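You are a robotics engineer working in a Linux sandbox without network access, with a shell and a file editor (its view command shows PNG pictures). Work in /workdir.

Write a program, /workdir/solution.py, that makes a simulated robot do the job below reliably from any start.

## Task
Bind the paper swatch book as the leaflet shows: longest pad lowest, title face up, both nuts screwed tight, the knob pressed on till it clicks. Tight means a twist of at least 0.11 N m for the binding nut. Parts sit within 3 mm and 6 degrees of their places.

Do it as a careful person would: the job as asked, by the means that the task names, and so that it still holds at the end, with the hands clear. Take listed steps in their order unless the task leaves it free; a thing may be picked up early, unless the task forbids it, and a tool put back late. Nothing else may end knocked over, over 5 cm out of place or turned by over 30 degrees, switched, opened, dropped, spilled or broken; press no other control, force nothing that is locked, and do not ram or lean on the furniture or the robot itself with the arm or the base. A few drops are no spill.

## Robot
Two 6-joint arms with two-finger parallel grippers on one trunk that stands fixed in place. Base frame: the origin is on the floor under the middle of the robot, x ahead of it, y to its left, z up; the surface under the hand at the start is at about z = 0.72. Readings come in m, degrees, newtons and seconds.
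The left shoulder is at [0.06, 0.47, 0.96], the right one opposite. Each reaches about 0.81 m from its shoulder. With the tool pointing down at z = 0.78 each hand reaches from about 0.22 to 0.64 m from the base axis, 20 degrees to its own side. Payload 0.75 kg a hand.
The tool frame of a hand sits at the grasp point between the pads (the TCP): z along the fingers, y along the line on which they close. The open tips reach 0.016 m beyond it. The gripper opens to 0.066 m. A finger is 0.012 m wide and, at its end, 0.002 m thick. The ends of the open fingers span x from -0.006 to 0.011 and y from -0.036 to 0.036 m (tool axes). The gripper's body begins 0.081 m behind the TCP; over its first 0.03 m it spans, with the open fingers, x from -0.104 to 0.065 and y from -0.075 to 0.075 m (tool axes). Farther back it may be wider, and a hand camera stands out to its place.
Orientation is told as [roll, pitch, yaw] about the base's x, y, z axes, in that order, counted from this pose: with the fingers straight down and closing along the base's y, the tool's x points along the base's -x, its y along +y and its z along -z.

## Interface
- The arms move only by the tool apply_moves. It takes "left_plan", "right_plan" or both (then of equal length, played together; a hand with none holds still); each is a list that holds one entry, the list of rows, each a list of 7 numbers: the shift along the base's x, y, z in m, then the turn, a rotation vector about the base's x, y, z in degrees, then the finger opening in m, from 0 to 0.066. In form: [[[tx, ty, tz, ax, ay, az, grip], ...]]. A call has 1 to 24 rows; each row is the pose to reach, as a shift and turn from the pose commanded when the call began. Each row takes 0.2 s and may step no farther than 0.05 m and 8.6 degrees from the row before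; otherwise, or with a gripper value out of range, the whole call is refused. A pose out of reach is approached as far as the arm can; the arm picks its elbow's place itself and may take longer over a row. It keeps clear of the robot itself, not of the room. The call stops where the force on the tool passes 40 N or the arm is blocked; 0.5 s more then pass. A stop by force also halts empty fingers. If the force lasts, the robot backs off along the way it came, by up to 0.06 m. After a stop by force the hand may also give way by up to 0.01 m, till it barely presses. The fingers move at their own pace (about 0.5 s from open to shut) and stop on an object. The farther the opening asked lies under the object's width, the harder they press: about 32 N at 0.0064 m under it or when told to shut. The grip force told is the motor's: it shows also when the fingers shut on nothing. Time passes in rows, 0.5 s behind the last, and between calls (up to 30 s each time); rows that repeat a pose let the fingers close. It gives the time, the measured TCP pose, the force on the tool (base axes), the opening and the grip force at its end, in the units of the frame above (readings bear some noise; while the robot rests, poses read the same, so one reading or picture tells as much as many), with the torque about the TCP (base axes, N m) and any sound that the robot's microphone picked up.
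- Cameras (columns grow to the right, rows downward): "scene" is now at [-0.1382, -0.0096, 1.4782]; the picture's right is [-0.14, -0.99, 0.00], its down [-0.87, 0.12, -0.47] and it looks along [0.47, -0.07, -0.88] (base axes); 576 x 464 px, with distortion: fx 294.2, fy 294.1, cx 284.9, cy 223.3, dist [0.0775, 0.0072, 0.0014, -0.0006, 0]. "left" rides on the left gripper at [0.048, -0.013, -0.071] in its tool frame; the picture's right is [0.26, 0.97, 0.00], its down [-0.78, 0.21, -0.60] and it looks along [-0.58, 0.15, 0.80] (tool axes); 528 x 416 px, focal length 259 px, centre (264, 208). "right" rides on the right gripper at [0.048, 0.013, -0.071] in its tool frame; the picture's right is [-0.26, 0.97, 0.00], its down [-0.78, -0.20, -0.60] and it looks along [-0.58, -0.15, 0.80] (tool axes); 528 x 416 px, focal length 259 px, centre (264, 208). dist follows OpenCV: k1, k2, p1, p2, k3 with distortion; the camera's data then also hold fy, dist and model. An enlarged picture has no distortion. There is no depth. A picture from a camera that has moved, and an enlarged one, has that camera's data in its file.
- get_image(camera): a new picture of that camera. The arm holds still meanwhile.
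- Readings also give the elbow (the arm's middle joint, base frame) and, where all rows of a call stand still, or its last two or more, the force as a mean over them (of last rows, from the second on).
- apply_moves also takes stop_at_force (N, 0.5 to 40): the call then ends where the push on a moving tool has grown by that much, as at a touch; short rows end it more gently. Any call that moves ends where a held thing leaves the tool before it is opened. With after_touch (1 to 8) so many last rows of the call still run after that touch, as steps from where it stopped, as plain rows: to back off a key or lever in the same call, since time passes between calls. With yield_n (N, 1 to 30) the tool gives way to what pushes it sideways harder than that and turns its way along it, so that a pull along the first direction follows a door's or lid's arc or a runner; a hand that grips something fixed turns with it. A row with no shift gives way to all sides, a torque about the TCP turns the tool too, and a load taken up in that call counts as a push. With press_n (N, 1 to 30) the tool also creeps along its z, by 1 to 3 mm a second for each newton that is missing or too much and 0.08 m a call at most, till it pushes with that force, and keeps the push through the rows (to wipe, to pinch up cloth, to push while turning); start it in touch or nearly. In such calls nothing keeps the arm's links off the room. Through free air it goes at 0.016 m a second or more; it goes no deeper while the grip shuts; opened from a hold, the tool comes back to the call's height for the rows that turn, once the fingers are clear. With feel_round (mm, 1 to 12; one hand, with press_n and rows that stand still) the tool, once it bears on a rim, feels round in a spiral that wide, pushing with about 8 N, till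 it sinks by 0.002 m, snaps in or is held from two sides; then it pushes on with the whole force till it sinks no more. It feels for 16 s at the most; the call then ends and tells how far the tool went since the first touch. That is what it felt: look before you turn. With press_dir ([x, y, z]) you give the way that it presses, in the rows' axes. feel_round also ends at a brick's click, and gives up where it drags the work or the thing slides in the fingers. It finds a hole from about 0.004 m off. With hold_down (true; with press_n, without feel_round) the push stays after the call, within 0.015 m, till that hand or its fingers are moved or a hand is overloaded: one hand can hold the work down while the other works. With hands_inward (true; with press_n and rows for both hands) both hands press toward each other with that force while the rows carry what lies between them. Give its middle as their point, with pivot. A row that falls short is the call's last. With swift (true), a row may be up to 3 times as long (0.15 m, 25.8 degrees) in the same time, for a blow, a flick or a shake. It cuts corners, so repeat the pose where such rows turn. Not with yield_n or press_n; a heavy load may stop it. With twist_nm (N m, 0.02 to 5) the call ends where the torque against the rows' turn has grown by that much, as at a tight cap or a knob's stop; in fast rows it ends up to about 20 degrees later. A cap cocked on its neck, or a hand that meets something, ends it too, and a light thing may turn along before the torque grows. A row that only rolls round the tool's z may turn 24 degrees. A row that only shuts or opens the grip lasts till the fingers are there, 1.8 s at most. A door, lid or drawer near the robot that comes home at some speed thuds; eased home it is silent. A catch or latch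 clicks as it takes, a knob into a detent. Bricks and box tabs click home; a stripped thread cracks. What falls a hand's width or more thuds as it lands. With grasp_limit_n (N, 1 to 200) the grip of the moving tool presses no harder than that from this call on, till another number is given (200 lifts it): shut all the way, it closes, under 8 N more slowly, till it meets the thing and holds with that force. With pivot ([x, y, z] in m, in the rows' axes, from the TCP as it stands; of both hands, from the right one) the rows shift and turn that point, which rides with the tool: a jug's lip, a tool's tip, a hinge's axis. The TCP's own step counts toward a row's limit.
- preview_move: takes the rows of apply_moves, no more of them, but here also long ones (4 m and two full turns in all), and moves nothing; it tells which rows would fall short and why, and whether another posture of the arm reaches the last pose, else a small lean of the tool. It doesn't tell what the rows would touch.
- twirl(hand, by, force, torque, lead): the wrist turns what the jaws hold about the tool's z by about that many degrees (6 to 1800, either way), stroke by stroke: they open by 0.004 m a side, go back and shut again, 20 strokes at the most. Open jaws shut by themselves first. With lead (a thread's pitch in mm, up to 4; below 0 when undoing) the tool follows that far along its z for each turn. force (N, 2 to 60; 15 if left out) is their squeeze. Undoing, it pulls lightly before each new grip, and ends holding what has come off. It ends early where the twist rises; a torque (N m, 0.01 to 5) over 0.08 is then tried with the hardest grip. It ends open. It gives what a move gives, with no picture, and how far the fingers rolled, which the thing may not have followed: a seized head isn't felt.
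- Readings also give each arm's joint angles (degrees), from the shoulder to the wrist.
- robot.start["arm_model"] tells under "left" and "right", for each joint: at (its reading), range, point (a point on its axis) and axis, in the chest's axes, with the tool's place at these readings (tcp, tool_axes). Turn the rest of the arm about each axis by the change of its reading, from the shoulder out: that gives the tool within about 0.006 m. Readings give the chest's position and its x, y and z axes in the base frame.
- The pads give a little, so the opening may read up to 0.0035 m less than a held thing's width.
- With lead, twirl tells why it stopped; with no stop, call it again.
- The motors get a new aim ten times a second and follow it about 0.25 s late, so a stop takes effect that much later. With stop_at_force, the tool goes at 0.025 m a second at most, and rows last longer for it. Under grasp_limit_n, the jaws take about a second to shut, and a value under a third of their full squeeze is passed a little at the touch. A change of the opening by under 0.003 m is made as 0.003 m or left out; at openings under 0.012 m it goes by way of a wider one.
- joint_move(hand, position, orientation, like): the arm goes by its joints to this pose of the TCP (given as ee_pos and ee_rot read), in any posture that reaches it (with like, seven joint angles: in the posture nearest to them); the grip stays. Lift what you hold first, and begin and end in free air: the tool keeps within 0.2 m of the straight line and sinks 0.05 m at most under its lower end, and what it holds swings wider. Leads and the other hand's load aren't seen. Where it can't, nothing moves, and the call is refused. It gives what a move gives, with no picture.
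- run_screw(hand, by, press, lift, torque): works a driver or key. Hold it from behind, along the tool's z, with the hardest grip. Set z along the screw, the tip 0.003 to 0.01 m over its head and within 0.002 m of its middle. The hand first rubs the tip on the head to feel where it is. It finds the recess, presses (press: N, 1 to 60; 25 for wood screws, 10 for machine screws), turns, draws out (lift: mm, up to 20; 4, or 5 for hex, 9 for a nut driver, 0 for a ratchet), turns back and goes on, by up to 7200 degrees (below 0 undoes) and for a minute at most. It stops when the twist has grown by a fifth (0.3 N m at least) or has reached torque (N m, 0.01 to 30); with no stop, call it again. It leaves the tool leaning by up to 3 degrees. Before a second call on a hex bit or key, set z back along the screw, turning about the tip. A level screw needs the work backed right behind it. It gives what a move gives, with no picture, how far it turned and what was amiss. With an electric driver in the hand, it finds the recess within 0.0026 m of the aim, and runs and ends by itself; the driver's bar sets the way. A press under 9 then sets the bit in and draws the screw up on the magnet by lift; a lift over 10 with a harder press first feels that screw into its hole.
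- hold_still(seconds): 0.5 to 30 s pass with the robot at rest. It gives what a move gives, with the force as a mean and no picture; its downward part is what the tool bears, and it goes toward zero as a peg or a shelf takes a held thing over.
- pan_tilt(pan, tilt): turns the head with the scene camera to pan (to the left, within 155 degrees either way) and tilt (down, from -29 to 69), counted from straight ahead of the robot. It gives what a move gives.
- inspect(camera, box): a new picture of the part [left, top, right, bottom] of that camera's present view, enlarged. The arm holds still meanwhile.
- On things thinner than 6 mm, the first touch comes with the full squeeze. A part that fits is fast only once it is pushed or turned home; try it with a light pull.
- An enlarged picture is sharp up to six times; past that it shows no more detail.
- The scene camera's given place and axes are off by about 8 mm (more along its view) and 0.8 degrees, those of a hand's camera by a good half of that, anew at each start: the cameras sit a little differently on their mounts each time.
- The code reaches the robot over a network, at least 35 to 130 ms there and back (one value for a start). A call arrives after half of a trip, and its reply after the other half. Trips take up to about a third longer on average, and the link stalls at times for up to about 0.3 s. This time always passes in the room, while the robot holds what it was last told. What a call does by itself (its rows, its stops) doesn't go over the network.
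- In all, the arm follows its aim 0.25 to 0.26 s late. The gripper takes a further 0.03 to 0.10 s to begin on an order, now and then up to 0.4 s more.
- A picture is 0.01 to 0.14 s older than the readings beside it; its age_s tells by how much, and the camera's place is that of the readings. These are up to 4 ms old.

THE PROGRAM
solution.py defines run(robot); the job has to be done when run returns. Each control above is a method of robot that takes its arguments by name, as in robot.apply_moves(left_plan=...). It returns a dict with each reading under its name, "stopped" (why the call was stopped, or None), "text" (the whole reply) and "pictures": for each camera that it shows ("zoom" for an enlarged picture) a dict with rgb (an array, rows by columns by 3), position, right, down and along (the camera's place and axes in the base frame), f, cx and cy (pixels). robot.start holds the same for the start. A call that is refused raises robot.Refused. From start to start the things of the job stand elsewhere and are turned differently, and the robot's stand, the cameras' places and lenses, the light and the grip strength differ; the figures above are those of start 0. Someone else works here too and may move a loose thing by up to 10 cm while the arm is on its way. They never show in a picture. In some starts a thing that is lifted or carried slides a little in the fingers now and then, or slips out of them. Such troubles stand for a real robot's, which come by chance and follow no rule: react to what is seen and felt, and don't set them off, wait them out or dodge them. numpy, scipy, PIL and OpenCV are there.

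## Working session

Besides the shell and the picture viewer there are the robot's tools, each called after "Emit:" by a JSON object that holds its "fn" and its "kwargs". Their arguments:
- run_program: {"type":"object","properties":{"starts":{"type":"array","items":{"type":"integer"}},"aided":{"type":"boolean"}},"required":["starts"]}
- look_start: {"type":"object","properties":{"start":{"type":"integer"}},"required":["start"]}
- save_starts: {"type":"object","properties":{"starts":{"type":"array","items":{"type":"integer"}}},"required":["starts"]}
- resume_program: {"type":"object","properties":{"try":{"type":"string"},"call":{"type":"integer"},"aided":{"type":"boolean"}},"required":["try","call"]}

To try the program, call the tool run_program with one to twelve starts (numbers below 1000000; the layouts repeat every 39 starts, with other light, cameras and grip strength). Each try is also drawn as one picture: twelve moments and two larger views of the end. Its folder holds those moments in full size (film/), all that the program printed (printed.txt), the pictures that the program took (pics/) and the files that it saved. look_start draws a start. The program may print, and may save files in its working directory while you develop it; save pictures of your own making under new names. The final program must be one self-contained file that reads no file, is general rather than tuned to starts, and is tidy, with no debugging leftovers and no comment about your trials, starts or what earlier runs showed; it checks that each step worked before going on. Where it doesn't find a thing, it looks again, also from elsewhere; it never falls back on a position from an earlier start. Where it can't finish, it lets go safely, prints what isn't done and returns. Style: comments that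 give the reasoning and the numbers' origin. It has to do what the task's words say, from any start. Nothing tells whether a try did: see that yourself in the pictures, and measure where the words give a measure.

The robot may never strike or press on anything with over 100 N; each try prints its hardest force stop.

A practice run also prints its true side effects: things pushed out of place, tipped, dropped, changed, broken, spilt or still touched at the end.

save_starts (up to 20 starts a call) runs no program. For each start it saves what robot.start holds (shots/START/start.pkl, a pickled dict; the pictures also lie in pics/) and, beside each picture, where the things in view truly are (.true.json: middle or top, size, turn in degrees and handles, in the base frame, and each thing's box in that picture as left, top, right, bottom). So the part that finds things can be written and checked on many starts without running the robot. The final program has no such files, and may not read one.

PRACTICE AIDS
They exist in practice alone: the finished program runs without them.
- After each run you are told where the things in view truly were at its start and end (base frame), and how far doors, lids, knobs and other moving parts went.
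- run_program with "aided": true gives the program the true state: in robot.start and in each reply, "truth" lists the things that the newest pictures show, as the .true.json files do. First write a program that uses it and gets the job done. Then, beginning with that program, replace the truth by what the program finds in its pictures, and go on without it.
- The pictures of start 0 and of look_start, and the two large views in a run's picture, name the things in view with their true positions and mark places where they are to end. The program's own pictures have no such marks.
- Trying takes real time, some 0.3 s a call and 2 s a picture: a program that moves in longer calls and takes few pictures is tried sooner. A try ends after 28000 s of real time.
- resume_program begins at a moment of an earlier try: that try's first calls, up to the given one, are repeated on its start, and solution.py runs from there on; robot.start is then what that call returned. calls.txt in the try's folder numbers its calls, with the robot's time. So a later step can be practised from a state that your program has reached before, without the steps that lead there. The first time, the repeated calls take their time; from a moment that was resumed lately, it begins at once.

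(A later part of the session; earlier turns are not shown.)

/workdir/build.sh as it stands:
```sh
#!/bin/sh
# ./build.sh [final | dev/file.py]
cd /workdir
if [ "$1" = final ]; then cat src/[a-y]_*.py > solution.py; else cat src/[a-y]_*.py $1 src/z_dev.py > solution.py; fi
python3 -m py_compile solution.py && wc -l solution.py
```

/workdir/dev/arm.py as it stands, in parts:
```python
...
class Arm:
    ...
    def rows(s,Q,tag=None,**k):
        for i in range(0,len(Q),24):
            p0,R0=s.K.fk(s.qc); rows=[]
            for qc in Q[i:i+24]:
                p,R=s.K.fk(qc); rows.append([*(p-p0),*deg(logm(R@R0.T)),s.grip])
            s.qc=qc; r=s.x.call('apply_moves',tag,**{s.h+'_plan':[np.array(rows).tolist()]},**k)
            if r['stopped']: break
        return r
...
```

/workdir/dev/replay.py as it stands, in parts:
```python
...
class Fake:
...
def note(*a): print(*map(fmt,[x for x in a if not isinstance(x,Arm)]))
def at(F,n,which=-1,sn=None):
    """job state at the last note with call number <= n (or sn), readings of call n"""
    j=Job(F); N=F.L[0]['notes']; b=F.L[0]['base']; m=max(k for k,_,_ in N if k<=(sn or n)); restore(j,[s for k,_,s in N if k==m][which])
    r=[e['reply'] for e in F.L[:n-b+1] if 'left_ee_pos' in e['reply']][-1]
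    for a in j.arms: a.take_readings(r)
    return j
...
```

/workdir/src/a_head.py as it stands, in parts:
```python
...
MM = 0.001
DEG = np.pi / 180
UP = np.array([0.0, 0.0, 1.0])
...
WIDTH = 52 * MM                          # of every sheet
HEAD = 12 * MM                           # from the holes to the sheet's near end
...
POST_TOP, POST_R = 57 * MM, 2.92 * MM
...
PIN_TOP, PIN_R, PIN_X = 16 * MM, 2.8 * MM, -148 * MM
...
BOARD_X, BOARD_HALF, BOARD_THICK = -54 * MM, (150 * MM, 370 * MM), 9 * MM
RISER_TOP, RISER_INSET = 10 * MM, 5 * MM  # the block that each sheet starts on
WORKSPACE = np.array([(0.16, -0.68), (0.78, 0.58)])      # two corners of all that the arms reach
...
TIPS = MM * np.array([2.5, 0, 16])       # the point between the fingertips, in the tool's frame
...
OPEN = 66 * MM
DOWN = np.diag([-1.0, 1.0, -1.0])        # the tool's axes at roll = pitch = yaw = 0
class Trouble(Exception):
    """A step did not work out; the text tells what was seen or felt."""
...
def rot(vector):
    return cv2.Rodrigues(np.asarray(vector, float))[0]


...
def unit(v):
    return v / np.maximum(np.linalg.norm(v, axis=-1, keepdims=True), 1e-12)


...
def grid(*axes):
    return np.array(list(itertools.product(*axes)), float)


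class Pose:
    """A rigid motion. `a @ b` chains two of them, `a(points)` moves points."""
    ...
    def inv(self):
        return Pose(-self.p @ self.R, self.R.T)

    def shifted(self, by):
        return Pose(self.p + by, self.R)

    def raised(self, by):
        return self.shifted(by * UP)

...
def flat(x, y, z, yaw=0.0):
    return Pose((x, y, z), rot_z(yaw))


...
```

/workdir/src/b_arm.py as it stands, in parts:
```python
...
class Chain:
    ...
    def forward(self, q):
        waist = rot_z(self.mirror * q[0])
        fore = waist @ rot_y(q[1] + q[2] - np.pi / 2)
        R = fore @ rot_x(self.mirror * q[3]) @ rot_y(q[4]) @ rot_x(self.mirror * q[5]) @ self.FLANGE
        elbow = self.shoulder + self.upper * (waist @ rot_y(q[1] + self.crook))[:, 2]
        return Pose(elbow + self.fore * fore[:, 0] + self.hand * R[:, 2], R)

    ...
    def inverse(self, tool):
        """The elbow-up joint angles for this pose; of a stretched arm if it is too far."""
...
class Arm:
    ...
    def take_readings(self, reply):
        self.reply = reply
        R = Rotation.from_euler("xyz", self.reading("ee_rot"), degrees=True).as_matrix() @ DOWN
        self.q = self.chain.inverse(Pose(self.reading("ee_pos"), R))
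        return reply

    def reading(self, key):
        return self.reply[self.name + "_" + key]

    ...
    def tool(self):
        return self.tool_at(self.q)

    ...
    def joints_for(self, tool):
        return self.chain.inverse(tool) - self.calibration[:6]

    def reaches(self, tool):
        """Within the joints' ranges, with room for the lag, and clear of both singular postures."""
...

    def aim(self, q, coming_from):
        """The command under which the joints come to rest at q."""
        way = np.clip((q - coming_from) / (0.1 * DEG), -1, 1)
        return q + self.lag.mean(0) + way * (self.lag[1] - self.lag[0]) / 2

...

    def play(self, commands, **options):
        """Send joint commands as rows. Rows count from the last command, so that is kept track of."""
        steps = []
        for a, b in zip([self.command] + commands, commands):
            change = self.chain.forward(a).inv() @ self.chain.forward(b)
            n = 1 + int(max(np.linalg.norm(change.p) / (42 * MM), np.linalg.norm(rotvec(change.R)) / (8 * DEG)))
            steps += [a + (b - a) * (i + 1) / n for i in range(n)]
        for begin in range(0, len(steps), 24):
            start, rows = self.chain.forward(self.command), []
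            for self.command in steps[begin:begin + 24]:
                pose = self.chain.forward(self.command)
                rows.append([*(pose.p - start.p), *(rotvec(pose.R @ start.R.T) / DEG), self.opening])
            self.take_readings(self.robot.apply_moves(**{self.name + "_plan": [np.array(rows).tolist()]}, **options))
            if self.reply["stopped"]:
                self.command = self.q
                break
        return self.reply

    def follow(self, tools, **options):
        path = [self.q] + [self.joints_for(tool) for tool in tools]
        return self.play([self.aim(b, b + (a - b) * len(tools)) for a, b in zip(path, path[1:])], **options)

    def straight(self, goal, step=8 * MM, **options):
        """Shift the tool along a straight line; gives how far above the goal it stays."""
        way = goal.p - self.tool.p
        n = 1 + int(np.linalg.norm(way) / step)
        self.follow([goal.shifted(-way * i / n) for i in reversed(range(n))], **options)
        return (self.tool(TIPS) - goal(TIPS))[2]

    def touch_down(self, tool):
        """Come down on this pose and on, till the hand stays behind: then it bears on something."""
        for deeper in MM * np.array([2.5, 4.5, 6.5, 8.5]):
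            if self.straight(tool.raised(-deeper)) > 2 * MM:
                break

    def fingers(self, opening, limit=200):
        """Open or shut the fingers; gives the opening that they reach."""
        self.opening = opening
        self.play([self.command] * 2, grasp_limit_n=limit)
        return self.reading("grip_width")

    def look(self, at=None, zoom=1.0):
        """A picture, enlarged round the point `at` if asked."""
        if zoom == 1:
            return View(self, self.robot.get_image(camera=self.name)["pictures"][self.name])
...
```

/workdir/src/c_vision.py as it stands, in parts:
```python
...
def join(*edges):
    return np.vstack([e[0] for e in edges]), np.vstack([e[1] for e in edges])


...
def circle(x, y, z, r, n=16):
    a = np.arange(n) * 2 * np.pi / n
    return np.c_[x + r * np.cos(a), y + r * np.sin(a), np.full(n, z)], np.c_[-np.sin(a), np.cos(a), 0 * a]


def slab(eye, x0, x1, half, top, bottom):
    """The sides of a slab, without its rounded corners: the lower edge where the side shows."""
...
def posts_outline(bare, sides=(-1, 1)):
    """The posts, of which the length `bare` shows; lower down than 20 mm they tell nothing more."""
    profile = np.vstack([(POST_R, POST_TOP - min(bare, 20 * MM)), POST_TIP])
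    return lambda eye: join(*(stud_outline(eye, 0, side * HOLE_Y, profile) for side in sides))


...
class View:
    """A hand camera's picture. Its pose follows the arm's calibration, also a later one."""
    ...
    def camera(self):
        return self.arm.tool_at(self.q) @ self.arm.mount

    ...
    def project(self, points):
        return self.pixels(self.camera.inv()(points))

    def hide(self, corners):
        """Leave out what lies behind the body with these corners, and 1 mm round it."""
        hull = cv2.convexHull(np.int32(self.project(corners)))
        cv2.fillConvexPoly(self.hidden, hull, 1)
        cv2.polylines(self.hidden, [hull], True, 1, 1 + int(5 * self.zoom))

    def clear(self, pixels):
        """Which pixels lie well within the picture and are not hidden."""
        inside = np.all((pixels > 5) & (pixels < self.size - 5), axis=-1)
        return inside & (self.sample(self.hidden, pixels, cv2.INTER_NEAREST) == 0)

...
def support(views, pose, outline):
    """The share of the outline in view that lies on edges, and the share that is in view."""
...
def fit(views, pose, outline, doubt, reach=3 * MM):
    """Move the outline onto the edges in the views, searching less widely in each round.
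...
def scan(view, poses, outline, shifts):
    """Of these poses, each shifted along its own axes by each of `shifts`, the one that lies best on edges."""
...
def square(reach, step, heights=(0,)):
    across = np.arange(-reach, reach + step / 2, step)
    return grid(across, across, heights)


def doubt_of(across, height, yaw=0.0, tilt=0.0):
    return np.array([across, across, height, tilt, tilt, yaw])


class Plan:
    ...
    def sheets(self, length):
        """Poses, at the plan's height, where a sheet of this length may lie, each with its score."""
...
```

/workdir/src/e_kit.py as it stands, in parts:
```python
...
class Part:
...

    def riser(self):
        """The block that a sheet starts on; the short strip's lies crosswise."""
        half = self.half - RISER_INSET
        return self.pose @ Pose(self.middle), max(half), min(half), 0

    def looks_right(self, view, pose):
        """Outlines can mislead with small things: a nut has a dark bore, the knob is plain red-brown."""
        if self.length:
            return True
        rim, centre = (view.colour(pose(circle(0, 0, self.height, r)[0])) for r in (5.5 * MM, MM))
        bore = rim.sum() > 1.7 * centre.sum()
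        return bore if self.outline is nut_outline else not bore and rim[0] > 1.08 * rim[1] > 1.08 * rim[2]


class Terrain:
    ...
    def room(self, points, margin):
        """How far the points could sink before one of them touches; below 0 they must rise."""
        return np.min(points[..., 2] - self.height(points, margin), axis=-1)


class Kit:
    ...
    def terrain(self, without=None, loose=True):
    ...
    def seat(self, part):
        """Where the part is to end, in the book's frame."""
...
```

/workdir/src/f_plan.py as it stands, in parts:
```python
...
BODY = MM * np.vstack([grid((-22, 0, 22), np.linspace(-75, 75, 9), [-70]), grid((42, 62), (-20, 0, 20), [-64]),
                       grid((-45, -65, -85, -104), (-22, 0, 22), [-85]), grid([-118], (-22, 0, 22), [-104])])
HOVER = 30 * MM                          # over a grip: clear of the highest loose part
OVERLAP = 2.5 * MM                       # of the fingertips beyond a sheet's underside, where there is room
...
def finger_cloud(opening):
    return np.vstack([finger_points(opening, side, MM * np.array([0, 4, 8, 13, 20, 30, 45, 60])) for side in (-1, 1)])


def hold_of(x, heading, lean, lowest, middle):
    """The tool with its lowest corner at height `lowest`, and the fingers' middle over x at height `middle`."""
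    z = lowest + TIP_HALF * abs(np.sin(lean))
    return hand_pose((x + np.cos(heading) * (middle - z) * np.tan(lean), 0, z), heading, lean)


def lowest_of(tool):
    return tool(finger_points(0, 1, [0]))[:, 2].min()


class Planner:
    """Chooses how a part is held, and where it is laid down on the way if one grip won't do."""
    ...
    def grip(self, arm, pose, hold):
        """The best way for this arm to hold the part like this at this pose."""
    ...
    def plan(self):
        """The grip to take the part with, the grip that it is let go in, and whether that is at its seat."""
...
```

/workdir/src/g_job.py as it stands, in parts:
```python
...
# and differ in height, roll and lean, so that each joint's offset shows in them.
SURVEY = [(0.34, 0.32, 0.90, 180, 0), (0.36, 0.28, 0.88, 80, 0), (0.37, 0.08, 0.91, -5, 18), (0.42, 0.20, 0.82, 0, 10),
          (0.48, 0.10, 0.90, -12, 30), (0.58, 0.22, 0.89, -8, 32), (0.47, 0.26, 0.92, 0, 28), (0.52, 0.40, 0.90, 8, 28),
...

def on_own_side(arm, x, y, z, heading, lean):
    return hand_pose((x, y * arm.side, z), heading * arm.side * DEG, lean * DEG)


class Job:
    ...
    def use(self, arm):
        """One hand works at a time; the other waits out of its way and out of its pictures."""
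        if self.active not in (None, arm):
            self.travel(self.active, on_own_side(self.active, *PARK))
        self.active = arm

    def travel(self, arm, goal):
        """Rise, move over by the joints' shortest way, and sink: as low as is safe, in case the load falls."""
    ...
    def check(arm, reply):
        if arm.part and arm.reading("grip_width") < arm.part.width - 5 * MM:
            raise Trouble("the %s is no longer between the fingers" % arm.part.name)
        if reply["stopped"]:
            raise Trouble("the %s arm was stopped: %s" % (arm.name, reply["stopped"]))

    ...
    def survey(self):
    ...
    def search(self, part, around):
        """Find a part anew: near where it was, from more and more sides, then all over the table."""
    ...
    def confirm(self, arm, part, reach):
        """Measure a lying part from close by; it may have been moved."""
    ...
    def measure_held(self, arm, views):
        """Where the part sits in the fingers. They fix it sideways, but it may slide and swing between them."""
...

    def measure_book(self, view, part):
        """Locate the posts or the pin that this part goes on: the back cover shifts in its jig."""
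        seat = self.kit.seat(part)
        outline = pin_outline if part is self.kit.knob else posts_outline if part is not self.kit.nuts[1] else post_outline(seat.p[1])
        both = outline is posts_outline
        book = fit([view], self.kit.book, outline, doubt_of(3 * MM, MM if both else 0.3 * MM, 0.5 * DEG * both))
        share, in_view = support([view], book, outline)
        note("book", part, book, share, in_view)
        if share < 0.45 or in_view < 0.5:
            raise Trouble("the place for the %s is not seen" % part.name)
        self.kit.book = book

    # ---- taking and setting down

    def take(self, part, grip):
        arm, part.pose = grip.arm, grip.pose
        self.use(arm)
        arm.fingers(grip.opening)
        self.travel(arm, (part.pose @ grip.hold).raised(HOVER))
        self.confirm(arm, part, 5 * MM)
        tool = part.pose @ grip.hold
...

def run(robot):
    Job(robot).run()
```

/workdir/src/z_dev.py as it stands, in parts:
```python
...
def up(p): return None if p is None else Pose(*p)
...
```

View /workdir/v.png

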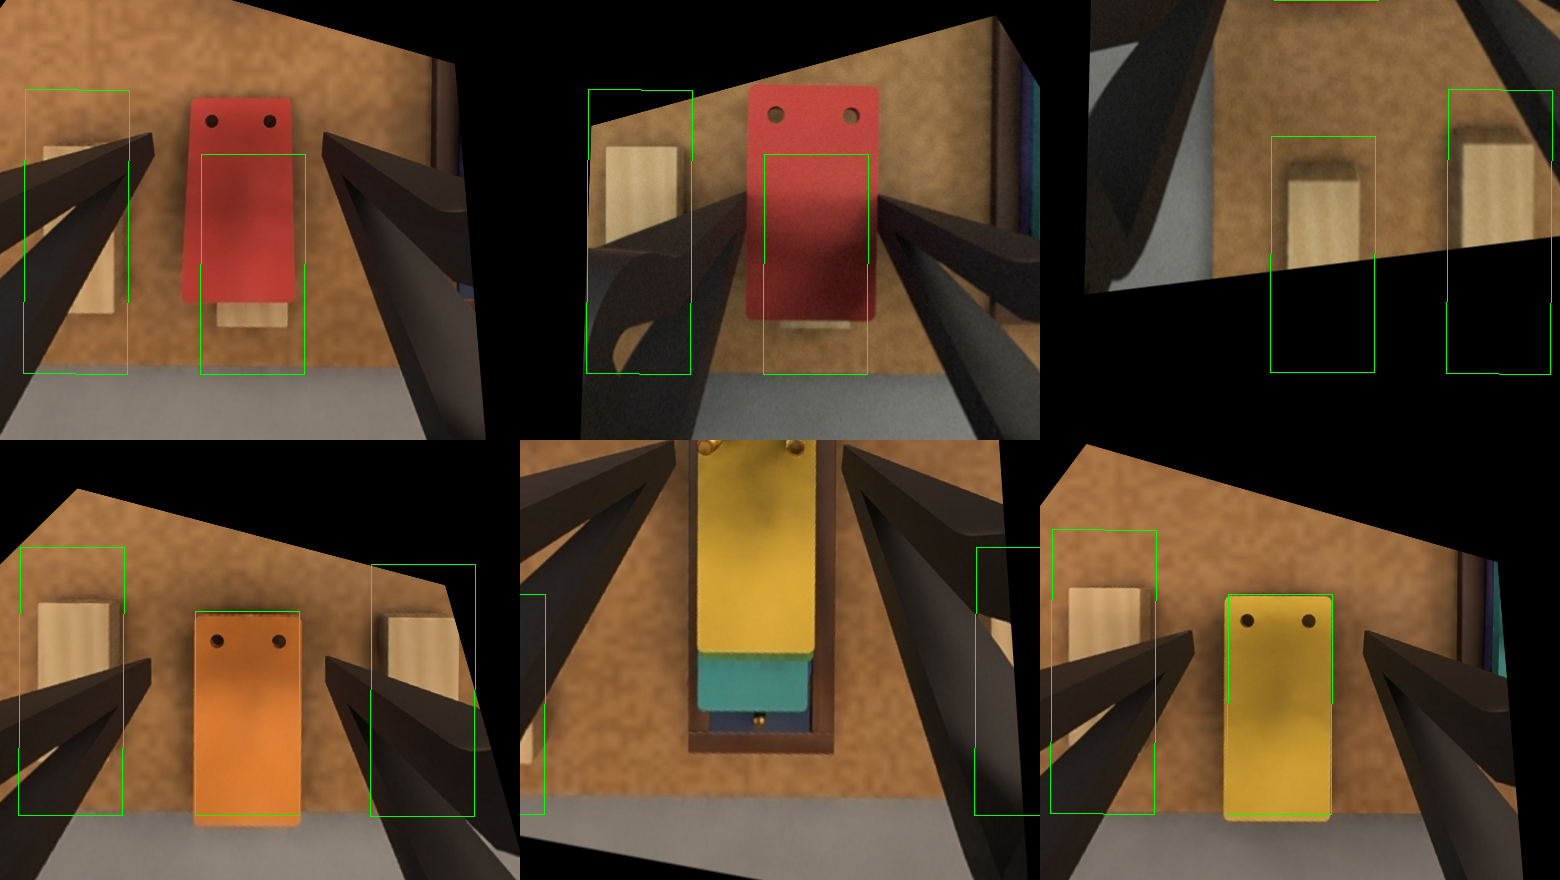

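```bash
cd /workdir && python3 - <<'E'
p='src/a_head.py'; s=open(p).read()
s=s.replace("RISER_TOP, RISER_INSET = 10 * MM, 5 * MM  # the block that each sheet starts on","RISER_TOP, RISER_HALF = 10 * MM, 18 * MM   # the block that each sheet starts on, 0.6 of its length")
open(p,'w').write(s)
p='src/e_kit.py'; s=open(p).read()
old=s[s.index('    def riser(self)'):s.index('    def looks_right')]
s=s.replace(old,'''    def riser(self):
        return self.pose @ Pose(self.middle), max(0.3 * self.length, 9 * MM), RISER_HALF, 0

''')
open(p,'w').write(s)
p='src/g_job.py'; s=open(p).read()
old=s[s.index('    def measure_book'):s.index('    # ---- taking and setting down')]
s=s.replace(old,'''    def measure_book(self, view, part):
        """Locate the posts or the pin that this part goes on: the back cover shifts in its jig."""
        kit = self.kit
        sides = () if part is kit.knob else (-1,) if part is kit.nuts[1] else (-1, 1)
        outline = posts_outline(POST_TOP - kit.seat(part).p[2], sides) if sides else pin_outline
        # Only two posts tell the turn and, by their spacing, the distance.
        both = len(sides) == 2
        poses = [kit.book @ flat(0, 0, z * MM, yaw * DEG) for z, yaw in grid((-1.5, 0, 1.5), (-0.7, 0, 0.7)) if both or z == yaw == 0]
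        book = scan(view, poses, outline, square(4 * MM, 0.25 * MM))
        book = fit([view], book, outline, doubt_of(MM, MM * both, 0.5 * DEG * both), 0.6 * MM)
        share, in_view = support([view], book, outline)
        note("book", part, book, share, in_view)
        if share < 0.6 or in_view < 0.5:
            raise Trouble("the place for the %s is not seen" % part.name)
        kit.book = book

''')
open(p,'w').write(s)
E
cat > dev/e14.py <<'E'
RESUME=('020_start11',57)
def resumed(j):
    arm=j.arms[1]; kit=j.kit; part=kit.sheets[0]; kit.book=kit.jig
    hold=hold_of(-4*MM,0,25*DEG,-OVERLAP,2*MM); arm.part,arm.held=part,hold.inv()
    top=POST_TOP
    def tool_for(h,x=0,y=0): return kit.book@Pose((x,y,top+h))@arm.held.inv()
    def where(): return (kit.book.inv()@arm.tool@arm.held).p/MM-(0,0,top/MM)
    def F(): return np.round(arm.reading('ft_force')).astype(int)
    j.travel(arm,tool_for(7*MM,-.024))
    rng=np.random.default_rng(0)
    for k in range(14):
        if k%2==0:
            arm.straight(tool_for(7*MM,-.024)); v=arm.look(kit.book((-.012,0,top)),2.2); j.measure_held(arm,[v,arm.look()]); v.hide((arm.tool@arm.held)(part.corners)); j.measure_book(v,part)
        o=rng.normal(size=2)*(0 if k<6 else .9)*MM
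        arm.straight(tool_for(10*MM,*o)); arm.straight(tool_for(2*MM,*o)); out=['off',o/MM,'hover',where()]
        arm.straight(tool_for(-7*MM,*o),3*MM); out+=['in',where(),F()]
        if where()[2]<-3:
            for i in range(7):
                z=where()[2]; arm.straight(tool_for((z-7)*MM),3.5*MM); out+=[where(),F()]
                if where()[2]>z-2.5:
                    out+=['\n   BLOCK']; arm.straight(tool_for((z+4)*MM))
                if where()[2]<-19: break
        print(k,*out)
        arm.straight(tool_for(10*MM),4*MM)
E
./build.sh dev/e14.py
```

```text
1353 solution.py
```

Emit:
{"fn": "resume_program", "kwargs": {"try": "020_start11", "call": 57, "aided": true}}

```text
start 11: the program ran to its end; ended at 194 s after 108 calls; force stops 0; side effects: sb purple is still touched; picture: runs/024_start11/film.png
truly, at the start (base frame, m): swatch pad middle [0.341, 0.047, 0.741], turned -90.0 degrees; swatch pad middle [0.337, -0.309, 0.741], turned -90.0 degrees; swatch pad middle [0.333, -0.485, 0.741], turned -90.0 degrees; swatch pad middle [0.329, 0.135, 0.741], turned -90.0 degrees; swatch pad middle [0.325, -0.041, 0.741], turned -90.0 degrees; swatch pad middle [0.321, -0.397, 0.741], turned -90.0 degrees; swatch pad middle [0.503, 0.135, 0.741], turned -90.0 degrees; swatch pad middle [0.507, -0.041, 0.741], turned -90.0 degrees; swatch pad middle [0.511, -0.397, 0.741], turned -90.0 degrees; front cover middle [0.516, -0.309, 0.74], turned -90.0 degrees; spine strip middle [0.52, 0.047, 0.74], turned -90.0 degrees; binding nut middle [0.483, 0.026, 0.735], turned 30.0 degrees; binding nut middle [0.584, -0.072, 0.726], turned -131.0 degrees; pull knob middle [0.483, -0.525, 0.737], turned 120.0 degrees; posted back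 cover middle [0.39, -0.175, 0.758], turned -90.0 degrees; swatch kit board middle [0.41, -0.175, 0.729], turned -90.0 degrees
truly, at the end (base frame, m): swatch pad middle [0.403, -0.177, 0.791], turned -90.0 degrees; swatch pad middle [0.337, -0.309, 0.741], turned -90.0 degrees; swatch pad middle [0.333, -0.485, 0.741], turned -90.0 degrees; swatch pad middle [0.329, 0.135, 0.741], turned -90.0 degrees; swatch pad middle [0.325, -0.041, 0.741], turned -90.0 degrees; swatch pad middle [0.321, -0.397, 0.741], turned -90.0 degrees; swatch pad middle [0.503, 0.135, 0.741], turned -90.0 degrees; swatch pad middle [0.507, -0.041, 0.741], turned -90.0 degrees; swatch pad middle [0.511, -0.397, 0.741], turned -90.0 degrees; front cover middle [0.516, -0.309, 0.74], turned -90.0 degrees; spine strip middle [0.52, 0.047, 0.74], turned -90.0 degrees; binding nut middle [0.483, 0.026, 0.735], turned 30.0 degrees; binding nut middle [0.584, -0.072, 0.726], turned -131.0 degrees; pull knob middle [0.483, -0.525, 0.737], turned 120.0 degrees; swatch kit board middle [0.41, -0.175, 0.729], turned -90.0 degrees; posted back cover middle [0.389, -0.176, 0.758], turned -90.0 degrees
truly, parts that move: embossing roller carrier plate slides from 0 (shut) to 250 (open) mm: 0 at the start, 0 to 0 on the way, 0 at the end
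.8] [1 1 3]
1 off [0. 0.] hover [1.6 1.5 4.3] in [3.3 2.5 1.3] [-1 -1 10]
74 held 142 mm [442.4 -178.1 791.0|-0.6 0.1 -0.5] 0.94 [-0.0 -0.0 0.2|-0.3 -0.1 -0.0]
74 book 142 mm [465.6 -177.0 731.3|-0.0 -0.0 -0.2] 0.93 1.00
2 off [-0.  0.] hover [0.  1.6 2.1] in [3.4 1.8 1.6] [-6 -3 13]
3 off [0. 0.] hover [0.4 1.4 3.5] in [ 0.5  1.1 -5.4] [-2  1  3] [  0.6   1.1 -10.7] [1 1 4] [  2.5   1.  -10.6] [-2 -2 11] 
   BLOCK [  0.4   1.  -18.3] [-5 -5  4] [  1.    1.  -23.7] [1 2 3]
90 held 142 mm [441.5 -177.6 791.5|-0.6 0.2 -0.0] 0.96 [0.0 -0.0 0.0|-0.2 -0.1 -0.0]
90 book 142 mm [465.0 -177.3 731.3|-0.0 -0.0 -0.2] 0.99 1.00
4 off [-0. -0.] hover [-0.4  1.9  2.6] in [3.9 1.8 1.8] [-3 -2 13]
5 off [-0.  0.] hover [1.  0.2 3.6] in [ 1.4  0.7 -5.3] [1 0 3] [  1.3   0.7 -11.9] [ 0 -1  2] [  1.8   1.2 -18.2] [2 0 2] [  1.3   1.1 -24.6] [1 1 4]
104 held 142 mm [441.5 -177.0 790.9|-0.5 -0.0 -0.2] 0.96 [-0.0 0.0 0.0|-0.2 -0.1 -0.0]
104 book 142 mm [465.4 -177.4 731.3|-0.0 -0.0 -0.4] 0.98 1.00
6 off [-2.1 -0.2] hover [-1.2  1.5  2.6] in [2.5 1.6 1.8] [-1 -2 12]
7 off [-1.1 -0.7] hover [-0.8  0.5  2.7] in [-0.9  0.3 -7. ] [-1 -1  2] [ -0.1   0.2 -14.2] [-5 -4  2] [  1.4   0.7 -19.8] [-1 -1  3]
117 held 142 mm [441.5 -176.8 790.5|-0.4 0.2 -0.4] 0.96 [0.0 -0.0 -0.0|-0.1 -0.1 -0.0]
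117 book 142 mm [465.2 -177.4 731.5|-0.0 -0.0 -0.3] 0.97 1.00
8 off [-0.5 -0.3] hover [-1.7  0.   1.4] in [-0.3  0.3 -6.7] [-3 -3  3] [  1.1   1.3 -10.7] [0 0 4] [  2.6   1.4 -10.5] [-2 -2 12] 
   BLOCK [  1.7   1.5 -12.2] [-8 -6 11] 
   BLOCK [  0.5   1.1 -19.2] [-2 -1  2]
9 off [0.4 0.9] hover [2.3 1.4 1.7] in [3.9 2.6 1.2] [-2 -2 12]
134 held 142 mm [441.4 -176.8 790.8|-0.1 0.3 -0.3] 0.97 [0.0 -0.0 -0.0|0.1 -0.0 -0.0]
134 book 142 mm [465.5 -177.1 731.3|-0.0 -0.0 -0.3] 0.96 1.00
10 off [-0.1  1.2] hover [1.3 4.  2.6] in [2.9 4.3 1.3] [-4 -3 12]
11 off [-0.6  0.3] hover [0.1 1.6 2.7] in [1.6 1.2 0.3] [-5 -2 12]
145 held 142 mm [442.4 -177.6 790.4|-0.6 0.3 -0.4] 0.95 [-0.0 0.0 0.1|-0.2 -0.1 -0.0]
145 book 142 mm [465.3 -177.3 731.1|-0.0 -0.0 -0.2] 0.96 1.00
12 off [0.8 0.1] hover [1.3 0.6 2.9] in [ 0.5  1.5 -6.8] [-1 -1  3] [  1.3   1.4 -10.3] [-2  0  8] [  2.4   1.5 -10.5] [-5 -4 13] 
   BLOCK [  2.6   0.9 -10.5] [-7 -6 13] 
   BLOCK [ -0.5  -0.7 -17.7] [-3 -4  2] [  0.2  -0.3 -24.4] [-4 -3  3]
13 off [-0.7 -0.8] hover [-0.4 -0.8  2.6] in [ 0.3  0.  -4.3] [1 1 3] [ -0.6   0.6 -10.3] [-1 -1  3] [ 2.3  0.9 -9.9] [-6 -4 12] 
   BLOCK [ -0.   -0.6 -18.2] [-5 -4  3] [  0.3  -0.3 -25.1] [-4 -5  2]
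cpu 1
```

```bash
cd /workdir && cat > dev/t16.py <<'E'
exec(open('/workdir/dev/replay.py').read())
np.set_printoptions(precision=2,suppress=True,linewidth=200,floatmode='fixed',sign=' ')
F=Fake(sys.argv[1]); j=at(F,F.L[0]['notes'][0][0]); r=j.arms[1]; print(r.lag/DEG)
# commands backwards from a note
n0=F.L[0]['notes'][0][0]-F.L[0]['base']; P=r.chain.forward(r.command); q0=r.q; rows=[]
for i,e in enumerate(F.L[n0+1:],n0+1):
    k=e['k']
    if e['fn']!='apply_moves': continue
    row=np.array(k['right_plan'][0][-1]); P=Pose(P.p+row[:3],rot(row[3:6]*DEG)@P.R)
    r.take_readings(e['reply']); c=r.chain.inverse(P); f=e['reply']['right_ft_force']
    rows.append(np.r_[(r.q-q0)/DEG,(c-r.q)/DEG,len(k['right_plan'][0]),f[2],r.tool.p[2]]); q0=r.q
R=np.array(rows); R=R[(R[:,13]<6)&(R[:,14]>.805)]
for a in range(6):
    for name,m in(('down',R[:,a]<-.15),('still',abs(R[:,a])<=.15),('up',R[:,a]>.15)):
        if m.any(): print(a,name,m.sum(),'%.2f %.2f'%(R[m,6+a].mean(),R[m,6+a].std()),np.sort(R[m,6+a])[:14])
E
python3 dev/t16.py 024
```

```text
[[-0.23 -1.05 -0.86 -0.20 -0.16 -0.38]
 [ 0.25 -0.40 -0.33  0.10 -0.01  0.36]]
0 down 7 -0.35 0.08 [-0.45 -0.43 -0.40 -0.37 -0.33 -0.27 -0.20]
0 still 1 0.03 0.00 [ 0.03]
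1 down 1 -1.74 0.00 [-1.74]
1 up 7 -0.42 0.08 [-0.53 -0.49 -0.47 -0.41 -0.40 -0.38 -0.28]
2 down 8 -0.83 0.33 [-1.26 -1.09 -1.05 -0.91 -0.86 -0.71 -0.68 -0.10]
3 up 8 0.03 0.38 [-0.57 -0.46 -0.06  0.02  0.10  0.16  0.45  0.61]
4 up 8 0.09 0.15 [-0.06 -0.02 -0.02  0.01  0.09  0.13  0.20  0.43]
5 down 8 -0.35 0.42 [-0.89 -0.86 -0.50 -0.41 -0.37 -0.32  0.07  0.47]
```

```bash
cd /workdir && python3 - <<'E'
p='src/b_arm.py'; s=open(p).read()
old=s[s.index('    def aim(self'):s.index('    def play(self')]
new='''    def aim(self, q, way):
        """The command under which the joints come to rest at q, when they have moved this `way`."""
        return q + self.lag.mean(0) + np.clip(way / (0.06 * DEG), -1, 1) * (self.lag[1] - self.lag[0]) / 2

    def learn(self, way):
        """After a move through free air, the joints' distance from their command is their lag."""
        # The two wrist rolls stand in for each other, the more so the straighter the wrist is.
        rolls = 0.2 * np.sin(self.q[4]) ** 2
        for lag, moved in zip(self.lag, (way < -0.06 * DEG, way > 0.06 * DEG)):
            lag += moved * [0.35, 0.35, 0.2, rolls, 0.15, rolls] * np.clip(self.command - self.q - lag, -0.6 * DEG, 0.6 * DEG)

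    def go(self, tool):
        """Move by the joints, from free air to free air."""
        way = self.joints_for(tool) - self.q
        self.command = self.aim(self.q + way, way)
        pose = self.chain.forward(self.command)
        self.take_readings(self.robot.joint_move(
            hand=self.name, position=pose.p.tolist(), like=np.insert(self.command / DEG, 2, 0).tolist(),
            orientation=Rotation.from_matrix(pose.R @ DOWN).as_euler("xyz", degrees=True).tolist()))
        if self.reply["stopped"]:
            self.command = self.q
        else:
            self.learn(way)

'''
s=s.replace(old,new)
old=s[s.index('    def follow(self'):s.index('    def touch_down')]
new='''    def follow(self, tools, **options):
        path = [self.q] + [self.joints_for(tool) for tool in tools]
        return self.play([self.aim(b, (b - a) * len(tools)) for a, b in zip(path, path[1:])], **options)

    def straight(self, goal, free=False):
        """Shift the tool along a straight line; gives how far above the goal it stays."""
        way, turns = goal.p - self.tool.p, self.joints_for(goal) - self.q
        n = 2 + int(np.linalg.norm(way) / (7 * MM))
        self.follow([goal.shifted(-way * i / n) for i in reversed(range(n))])
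        if free and not self.reply["stopped"]:
            self.learn(turns)
        return self.miss(goal)[2]

    def miss(self, goal):
        return self.tool(TIPS) - goal(TIPS)

    def settle(self, tool, within):
        """Come down on a pose in free air till it is hit closely: each approach scatters by about 0.6 mm."""
        for attempt in range(8):
            if self.miss(tool)[2] < 5 * MM:
                self.straight(tool.raised(7 * MM), True)
            self.straight(tool, True)
            if np.linalg.norm(self.miss(tool) * (1, 1, 0.4)) < within * (1 + 0.1 * attempt):
                break

'''
s=s.replace(old,new)
open(p,'w').write(s)
E
cat > dev/s1.py <<'E'
exec(open('/workdir/dev/replay.py').read())
F=Fake('020'); j=Job(F); a=j.arms[0]; pic=F.start['pictures']['left']
G=grid(np.arange(.26,.71,.02),np.arange(-.02,.57,.02),[.735]); sh=(23,30)
def cover(p):
    t=on_own_side(a,*p)
    if not a.reaches(t): return None
    a.q=a.joints_for(t); v=View(a,pic); ring=circle(0,0,0,.013,6)[0]
    ok=v.clear(v.project(G[:,None]+ring)).all(1); ray=v.camera.p-G
    return ok&(unit(ray)[:,2]>.72)&(np.linalg.norm(ray,axis=1)<.34)
def show(S):
    C=[cover(p) for p in S]
    for p,c in zip(S,C):
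        t=on_own_side(a,*p); B=t(BODY); print(p,None if c is None else c.sum(),'body x<%.2f y<%.2f'%tuple(B[:,:2].max(0)),np.int32(a.joints_for(t)/DEG))
    n=sum(c for c in C if c is not None).reshape(sh)
    for r,x in zip(n[::-1],np.arange(.26,.71,.02)[::-1]): print('%.2f'%x,''.join('%d'%k if k else '.' for k in r))
show([(0.34, 0.30, 0.90, 180, 0), (0.36, 0.28, 0.88, 80, 0), (0.37, 0.08, 0.91, -5, 18), (0.42, 0.20, 0.82, 0, 10),
          (0.48, 0.10, 0.90, -12, 30), (0.58, 0.20, 0.89, -8, 32), (0.47, 0.24, 0.92, 0, 28), (0.56, 0.36, 0.90, 30, 28),
          (0.45, 0.38, 0.91, 50, 25), (0.33, 0.38, 0.91, 40, 18)])
for p in((.24,.42,.93,0,0),(.22,.42,.90,0,0),(.26,.42,.93,0,0),(.26,.42,.93,10,10)): t=on_own_side(a,*p); print(a.reaches(t),np.int32(a.joints_for(t)/DEG),t(BODY).max(0))
print(a.chain.range/DEG)
E
python3 dev/s1.py
```

```text
(0.34, 0.3, 0.9, 180, 0) 159 body x<0.46 y<0.38 [ 31   1 117   0  61  31]
(0.36, 0.28, 0.88, 80, 0) 126 body x<0.44 y<0.34 [ 32   7 113   0  59 -67]
(0.37, 0.08, 0.91, -5, 18) 126 body x<0.40 y<0.16 [  57   22   86  -16   60 -120]
(0.42, 0.2, 0.82, 0, 10) 87 body x<0.46 y<0.28 [  40   24  102   -8   46 -134]
(0.48, 0.1, 0.9, -12, 30) 194 body x<0.50 y<0.19 [  48   27   85  -24   45 -130]
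(0.58, 0.2, 0.89, -8, 32) 215 body x<0.59 y<0.28 [  32   30   83  -20   38 -143]
(0.47, 0.24, 0.92, 0, 28) 191 body x<0.48 y<0.32 [  36   10  105  -24   43 -128]
(0.56, 0.36, 0.9, 30, 28) 199 body x<0.58 y<0.41 [  21   22   92  -28   50 -113]
(0.45, 0.38, 0.91, 50, 25) 201 body x<0.50 y<0.41 [ 26   8 109 -28  58 -89]
(0.33, 0.38, 0.91, 40, 18) 142 body x<0.37 y<0.43 [ 31 -11 132 -20  55 -97]
0.70 ...1111111112222222111........
0.68 ..111111111222222222211.......
0.66 ..1111111111122222222111......
0.64 .111111111111112222332211.....
0.62 12222221122222..2333322211....
0.60 122221233333332432222222111...
0.58 1221111333333333333322221111..
0.56 11111123333335442333332221111.
0.54 111112233334555433333321211111
0.52 111112233224446546443221121111
0.50 111113323233455565555221111111
0.48 11212233434356775544533211211.
0.46 1122334444456877554433121111..
0.44 1122334565467888664433211111..
0.42 1122335676567789865433211111..
0.40 1122224567777677765333112211..
0.38 11222246677776777643322232111.
0.36 12222225666667686543222222211.
0.34 .22222244555565553322222232111
0.32 .2222224544566555422222223311.
0.30 .222222343455444542222222231..
0.28 1112222332212223311122112231..
0.26 1111111111..112221111...22111.
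True [  15  -29  140    0   69 -164] [0.3  0.49 1.05]
True [  17  -31  147    0   64 -162] [0.28 0.49 1.02]
True [  14  -25  137    0   68 -165] [0.32 0.49 1.05]
True [  19  -32  142   -5   61 -148] [0.31 0.49 1.03]
[[-175.  175.]
 [-104.   70.]
 [   2.  178.]
 [-175.  175.]
 [-105.  126.]
 [-175.  175.]]
```

```bash
cd /workdir && python3 - <<'E'
p='src/g_job.py'; s=open(p).read()
old=s[s.index('SURVEY = '):s.index('def on_own_side')]
s=s.replace(old,'''SURVEY = [(0.34, 0.30, 0.90, 180, 0), (0.36, 0.28, 0.88, 80, 0), (0.37, 0.08, 0.91, -5, 18), (0.42, 0.20, 0.82, 0, 10),
          (0.48, 0.10, 0.90, -12, 30), (0.58, 0.20, 0.89, -8, 32), (0.47, 0.24, 0.92, 0, 28), (0.56, 0.36, 0.90, 30, 28),
          (0.45, 0.38, 0.91, 50, 25), (0.33, 0.38, 0.91, 40, 18)]
PARK = (0.25, 0.41, 0.93, 15, 8)


''')
old=s[s.index('    # ---- taking and setting down'):s.index('def run(robot)')]
new='''    # ---- taking and setting down

    def take(self, part, grip):
        arm, part.pose = grip.arm, grip.pose
        self.use(arm)
        arm.fingers(grip.opening)
        self.travel(arm, (part.pose @ grip.hold).raised(HOVER))
        self.confirm(arm, part, 5 * MM)
        arm.settle((part.pose @ grip.hold).raised(part.height + 7 * MM - lowest_of(grip.hold)), 1.3 * MM)
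        self.confirm(arm, part, 3 * MM)
        tool = part.pose @ grip.hold
        if abs(lowest_of(grip.hold)) < 0.1 * MM:
            arm.touch_down(tool)
        elif abs(arm.straight(tool)) > 1.2 * MM:
            arm.straight(tool)
        self.confirm(arm, part, 3 * MM)
        # Gently first, so that the part is centred and not squeezed out.
        arm.fingers(0, 8)
        width = arm.fingers(0)
        note("grip", part, width, (arm.tool @ grip.hold.inv()).inv() @ part.pose)
        if abs(width - part.width + MM) > 2 * MM:
            raise Trouble("the fingers closed to %.1f mm on the %s" % (width / MM, part.name))
        off = (grip.hold @ arm.tool.inv() @ part.pose).p
        arm.part, arm.held = part, grip.hold.inv() @ Pose((off[0], 0, off[2]))

    def let_go(self, arm, opening):
        """Open the fingers and draw them straight up."""
        arm.part.pose, arm.part = arm.tool @ arm.held, None
        arm.fingers(opening)
        arm.straight(arm.tool.raised(HOVER), True)

    def lay_down(self, arm, grip):
        part = arm.part
        self.travel(arm, grip.pose.raised(20 * MM) @ arm.held.inv())
        self.measure_held(arm, [arm.look()])
        tool = grip.pose @ arm.held.inv()
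        arm.settle(tool.raised(8 * MM), 1.3 * MM)
        ground = self.kit.terrain(without=part).room(tool(finger_cloud(part.width)), 3 * MM)
        arm.straight(tool.raised(max(0.5 * MM - ground, 0 if part.length else -MM)))
        self.let_go(arm, grip.opening)
        part.pose = grip.pose

    # ---- fitting

    def thread(self, arm, grip):
        """Bring the held part's holes over their posts or pin, and slide it down as far as it goes by itself."""
        part, kit = arm.part, self.kit
        seat = Pose(kit.seat(part).p, np.eye(3) if part.length else kit.book.R.T @ grip.pose.R)
        top = (PIN_TOP if part is kit.knob else POST_TOP) - seat.p[2]

        def tool_for(height, x=0.0, y=0.0):
            return kit.book @ seat @ Pose((x, y, height)) @ arm.held.inv()

        def place():
            return ((kit.book @ seat).inv() @ arm.tool @ arm.held).p

        def line_up(move):
            # Just short of the posts, one picture shows both: the camera's errors drop out.
            back = (HEAD if part.length else part.radius) + 12 * MM
            move(tool_for(top + 8 * MM, -back))
            self.check(arm, arm.reply)
            close = arm.look((kit.book @ seat)((-back / 2, 0, top)), 2.2 if part.length else 3)
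            self.measure_held(arm, [close, arm.look()] if part.length > 30 * MM else [close])
            close.hide((arm.tool @ arm.held)(part.corners))
            self.measure_book(close, part)
            arm.straight(tool_for(top + 11 * MM), True)

        # The chamfers catch a hole from 1.4 mm off. A miss shows as the hand staying up; then it tries anew.
        for attempt, offset in enumerate(PECKS):
            if attempt % 3 == 0:
                line_up(arm.straight if attempt else lambda tool: self.travel(arm, tool))
            arm.settle(tool_for(top + 4 * MM, *offset), 0.7 * MM)
            hover = place()
            arm.straight(tool_for(top - 6 * MM, *offset))
            note("entered", part, (hover - top * UP) / MM, (place() - top * UP) / MM, arm.reading("ft_force"))
            self.check(arm, arm.reply)
            if place()[2] < top - (2.5 * MM if part.length else 0.5 * MM):
                break
            arm.straight(tool_for(top + 11 * MM))
        else:
            raise Trouble("the %s does not go on" % part.name)
        if not part.length:
            return
        # The fingertips end on the sheet below. Where the sheet catches sooner, it is raised and tried again.
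        lowest, offsets = max(-lowest_of(arm.held.inv()), 0), iter(PECKS)
        offset = next(offsets)
        while place()[2] > lowest + 1.5 * MM:
            before = place()[2]
            arm.straight(tool_for(max(before - 8 * MM, lowest - 2 * MM), *offset))
            self.check(arm, arm.reply)
            if place()[2] > max(before - 2 * MM, lowest + 1.5 * MM):
                note("caught", part, (place() - top * UP) / MM, lowest - top, arm.reading("ft_force"))
                offset = next(offsets, None)
                if offset is None:
                    break
                arm.straight(tool_for(before + 4 * MM, *offset))
        note("down", part, place() / MM, lowest, arm.reading("ft_force"))

    def check_seated(self, arm, part):
        """Of the stacked sheets' edges, only the far end is a sheet's own."""
        view, seat = arm.look(), self.kit.book @ self.kit.seat(part)
        outline = lambda eye: join(*slab(eye, HEAD - part.length, HEAD, WIDTH / 2, part.height, part.height))
        end = lambda eye: slab(eye, HEAD - part.length, HEAD, WIDTH / 2, part.height, part.height)[2]
        pose = fit([view], seat, outline, doubt_of(2 * MM, 2 * MM, 2 * DEG, DEG))
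        share, in_view = support([view], pose, outline)
        note("seated", part, share, *support([view], pose, end), seat.inv() @ pose)
        if share < 0.5:
            raise Trouble("the %s is not seen in its place" % part.name)
        part.pose, part.fitted = seat, True

    def mount(self, part):
        """Bring one part to its seat, starting over from what is seen whenever a step fails."""
        around = None
        for _ in range(10):
            try:
                if not part.pose:
                    self.search(part, around)
                take, give, last = Planner(self.kit, self.arms, part).plan()
                note("plan", part, take, give)
                self.take(part, take)
                if not last:
                    self.lay_down(take.arm, give)
                    continue
                self.thread(take.arm, give)
                self.let_go(take.arm, WIDTH + 9 * MM)
                self.check_seated(take.arm, part)
                return
            except Trouble as trouble:
                print("%s; trying again" % trouble)
                if self.active.part:
                    raise
                around, part.pose = part.pose.p, None
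                self.active.fingers(OPEN if part.length else part.width + 10 * MM)

    def run(self):
        self.survey()
        for part in self.kit.sheets:
            self.mount(part)
        note("sheets")


'''
s=s.replace(old,new)
s=s.replace('''PARK = (0.25''','''# Sideways offsets for the successive tries at getting a hole over a post's tip or shoulder.
PECKS = 0.7 * MM * np.array([(0, 0), (0, 0), (-1, 0), (0, 0), (0, -1), (0, 1), (1, 0), (-1, -1), (-1, 1), (1, -1), (1, 1), (0, 0)])
PARK = (0.25''')
open(p,'w').write(s)
E
./build.sh
```

```text
1363 solution.py
```

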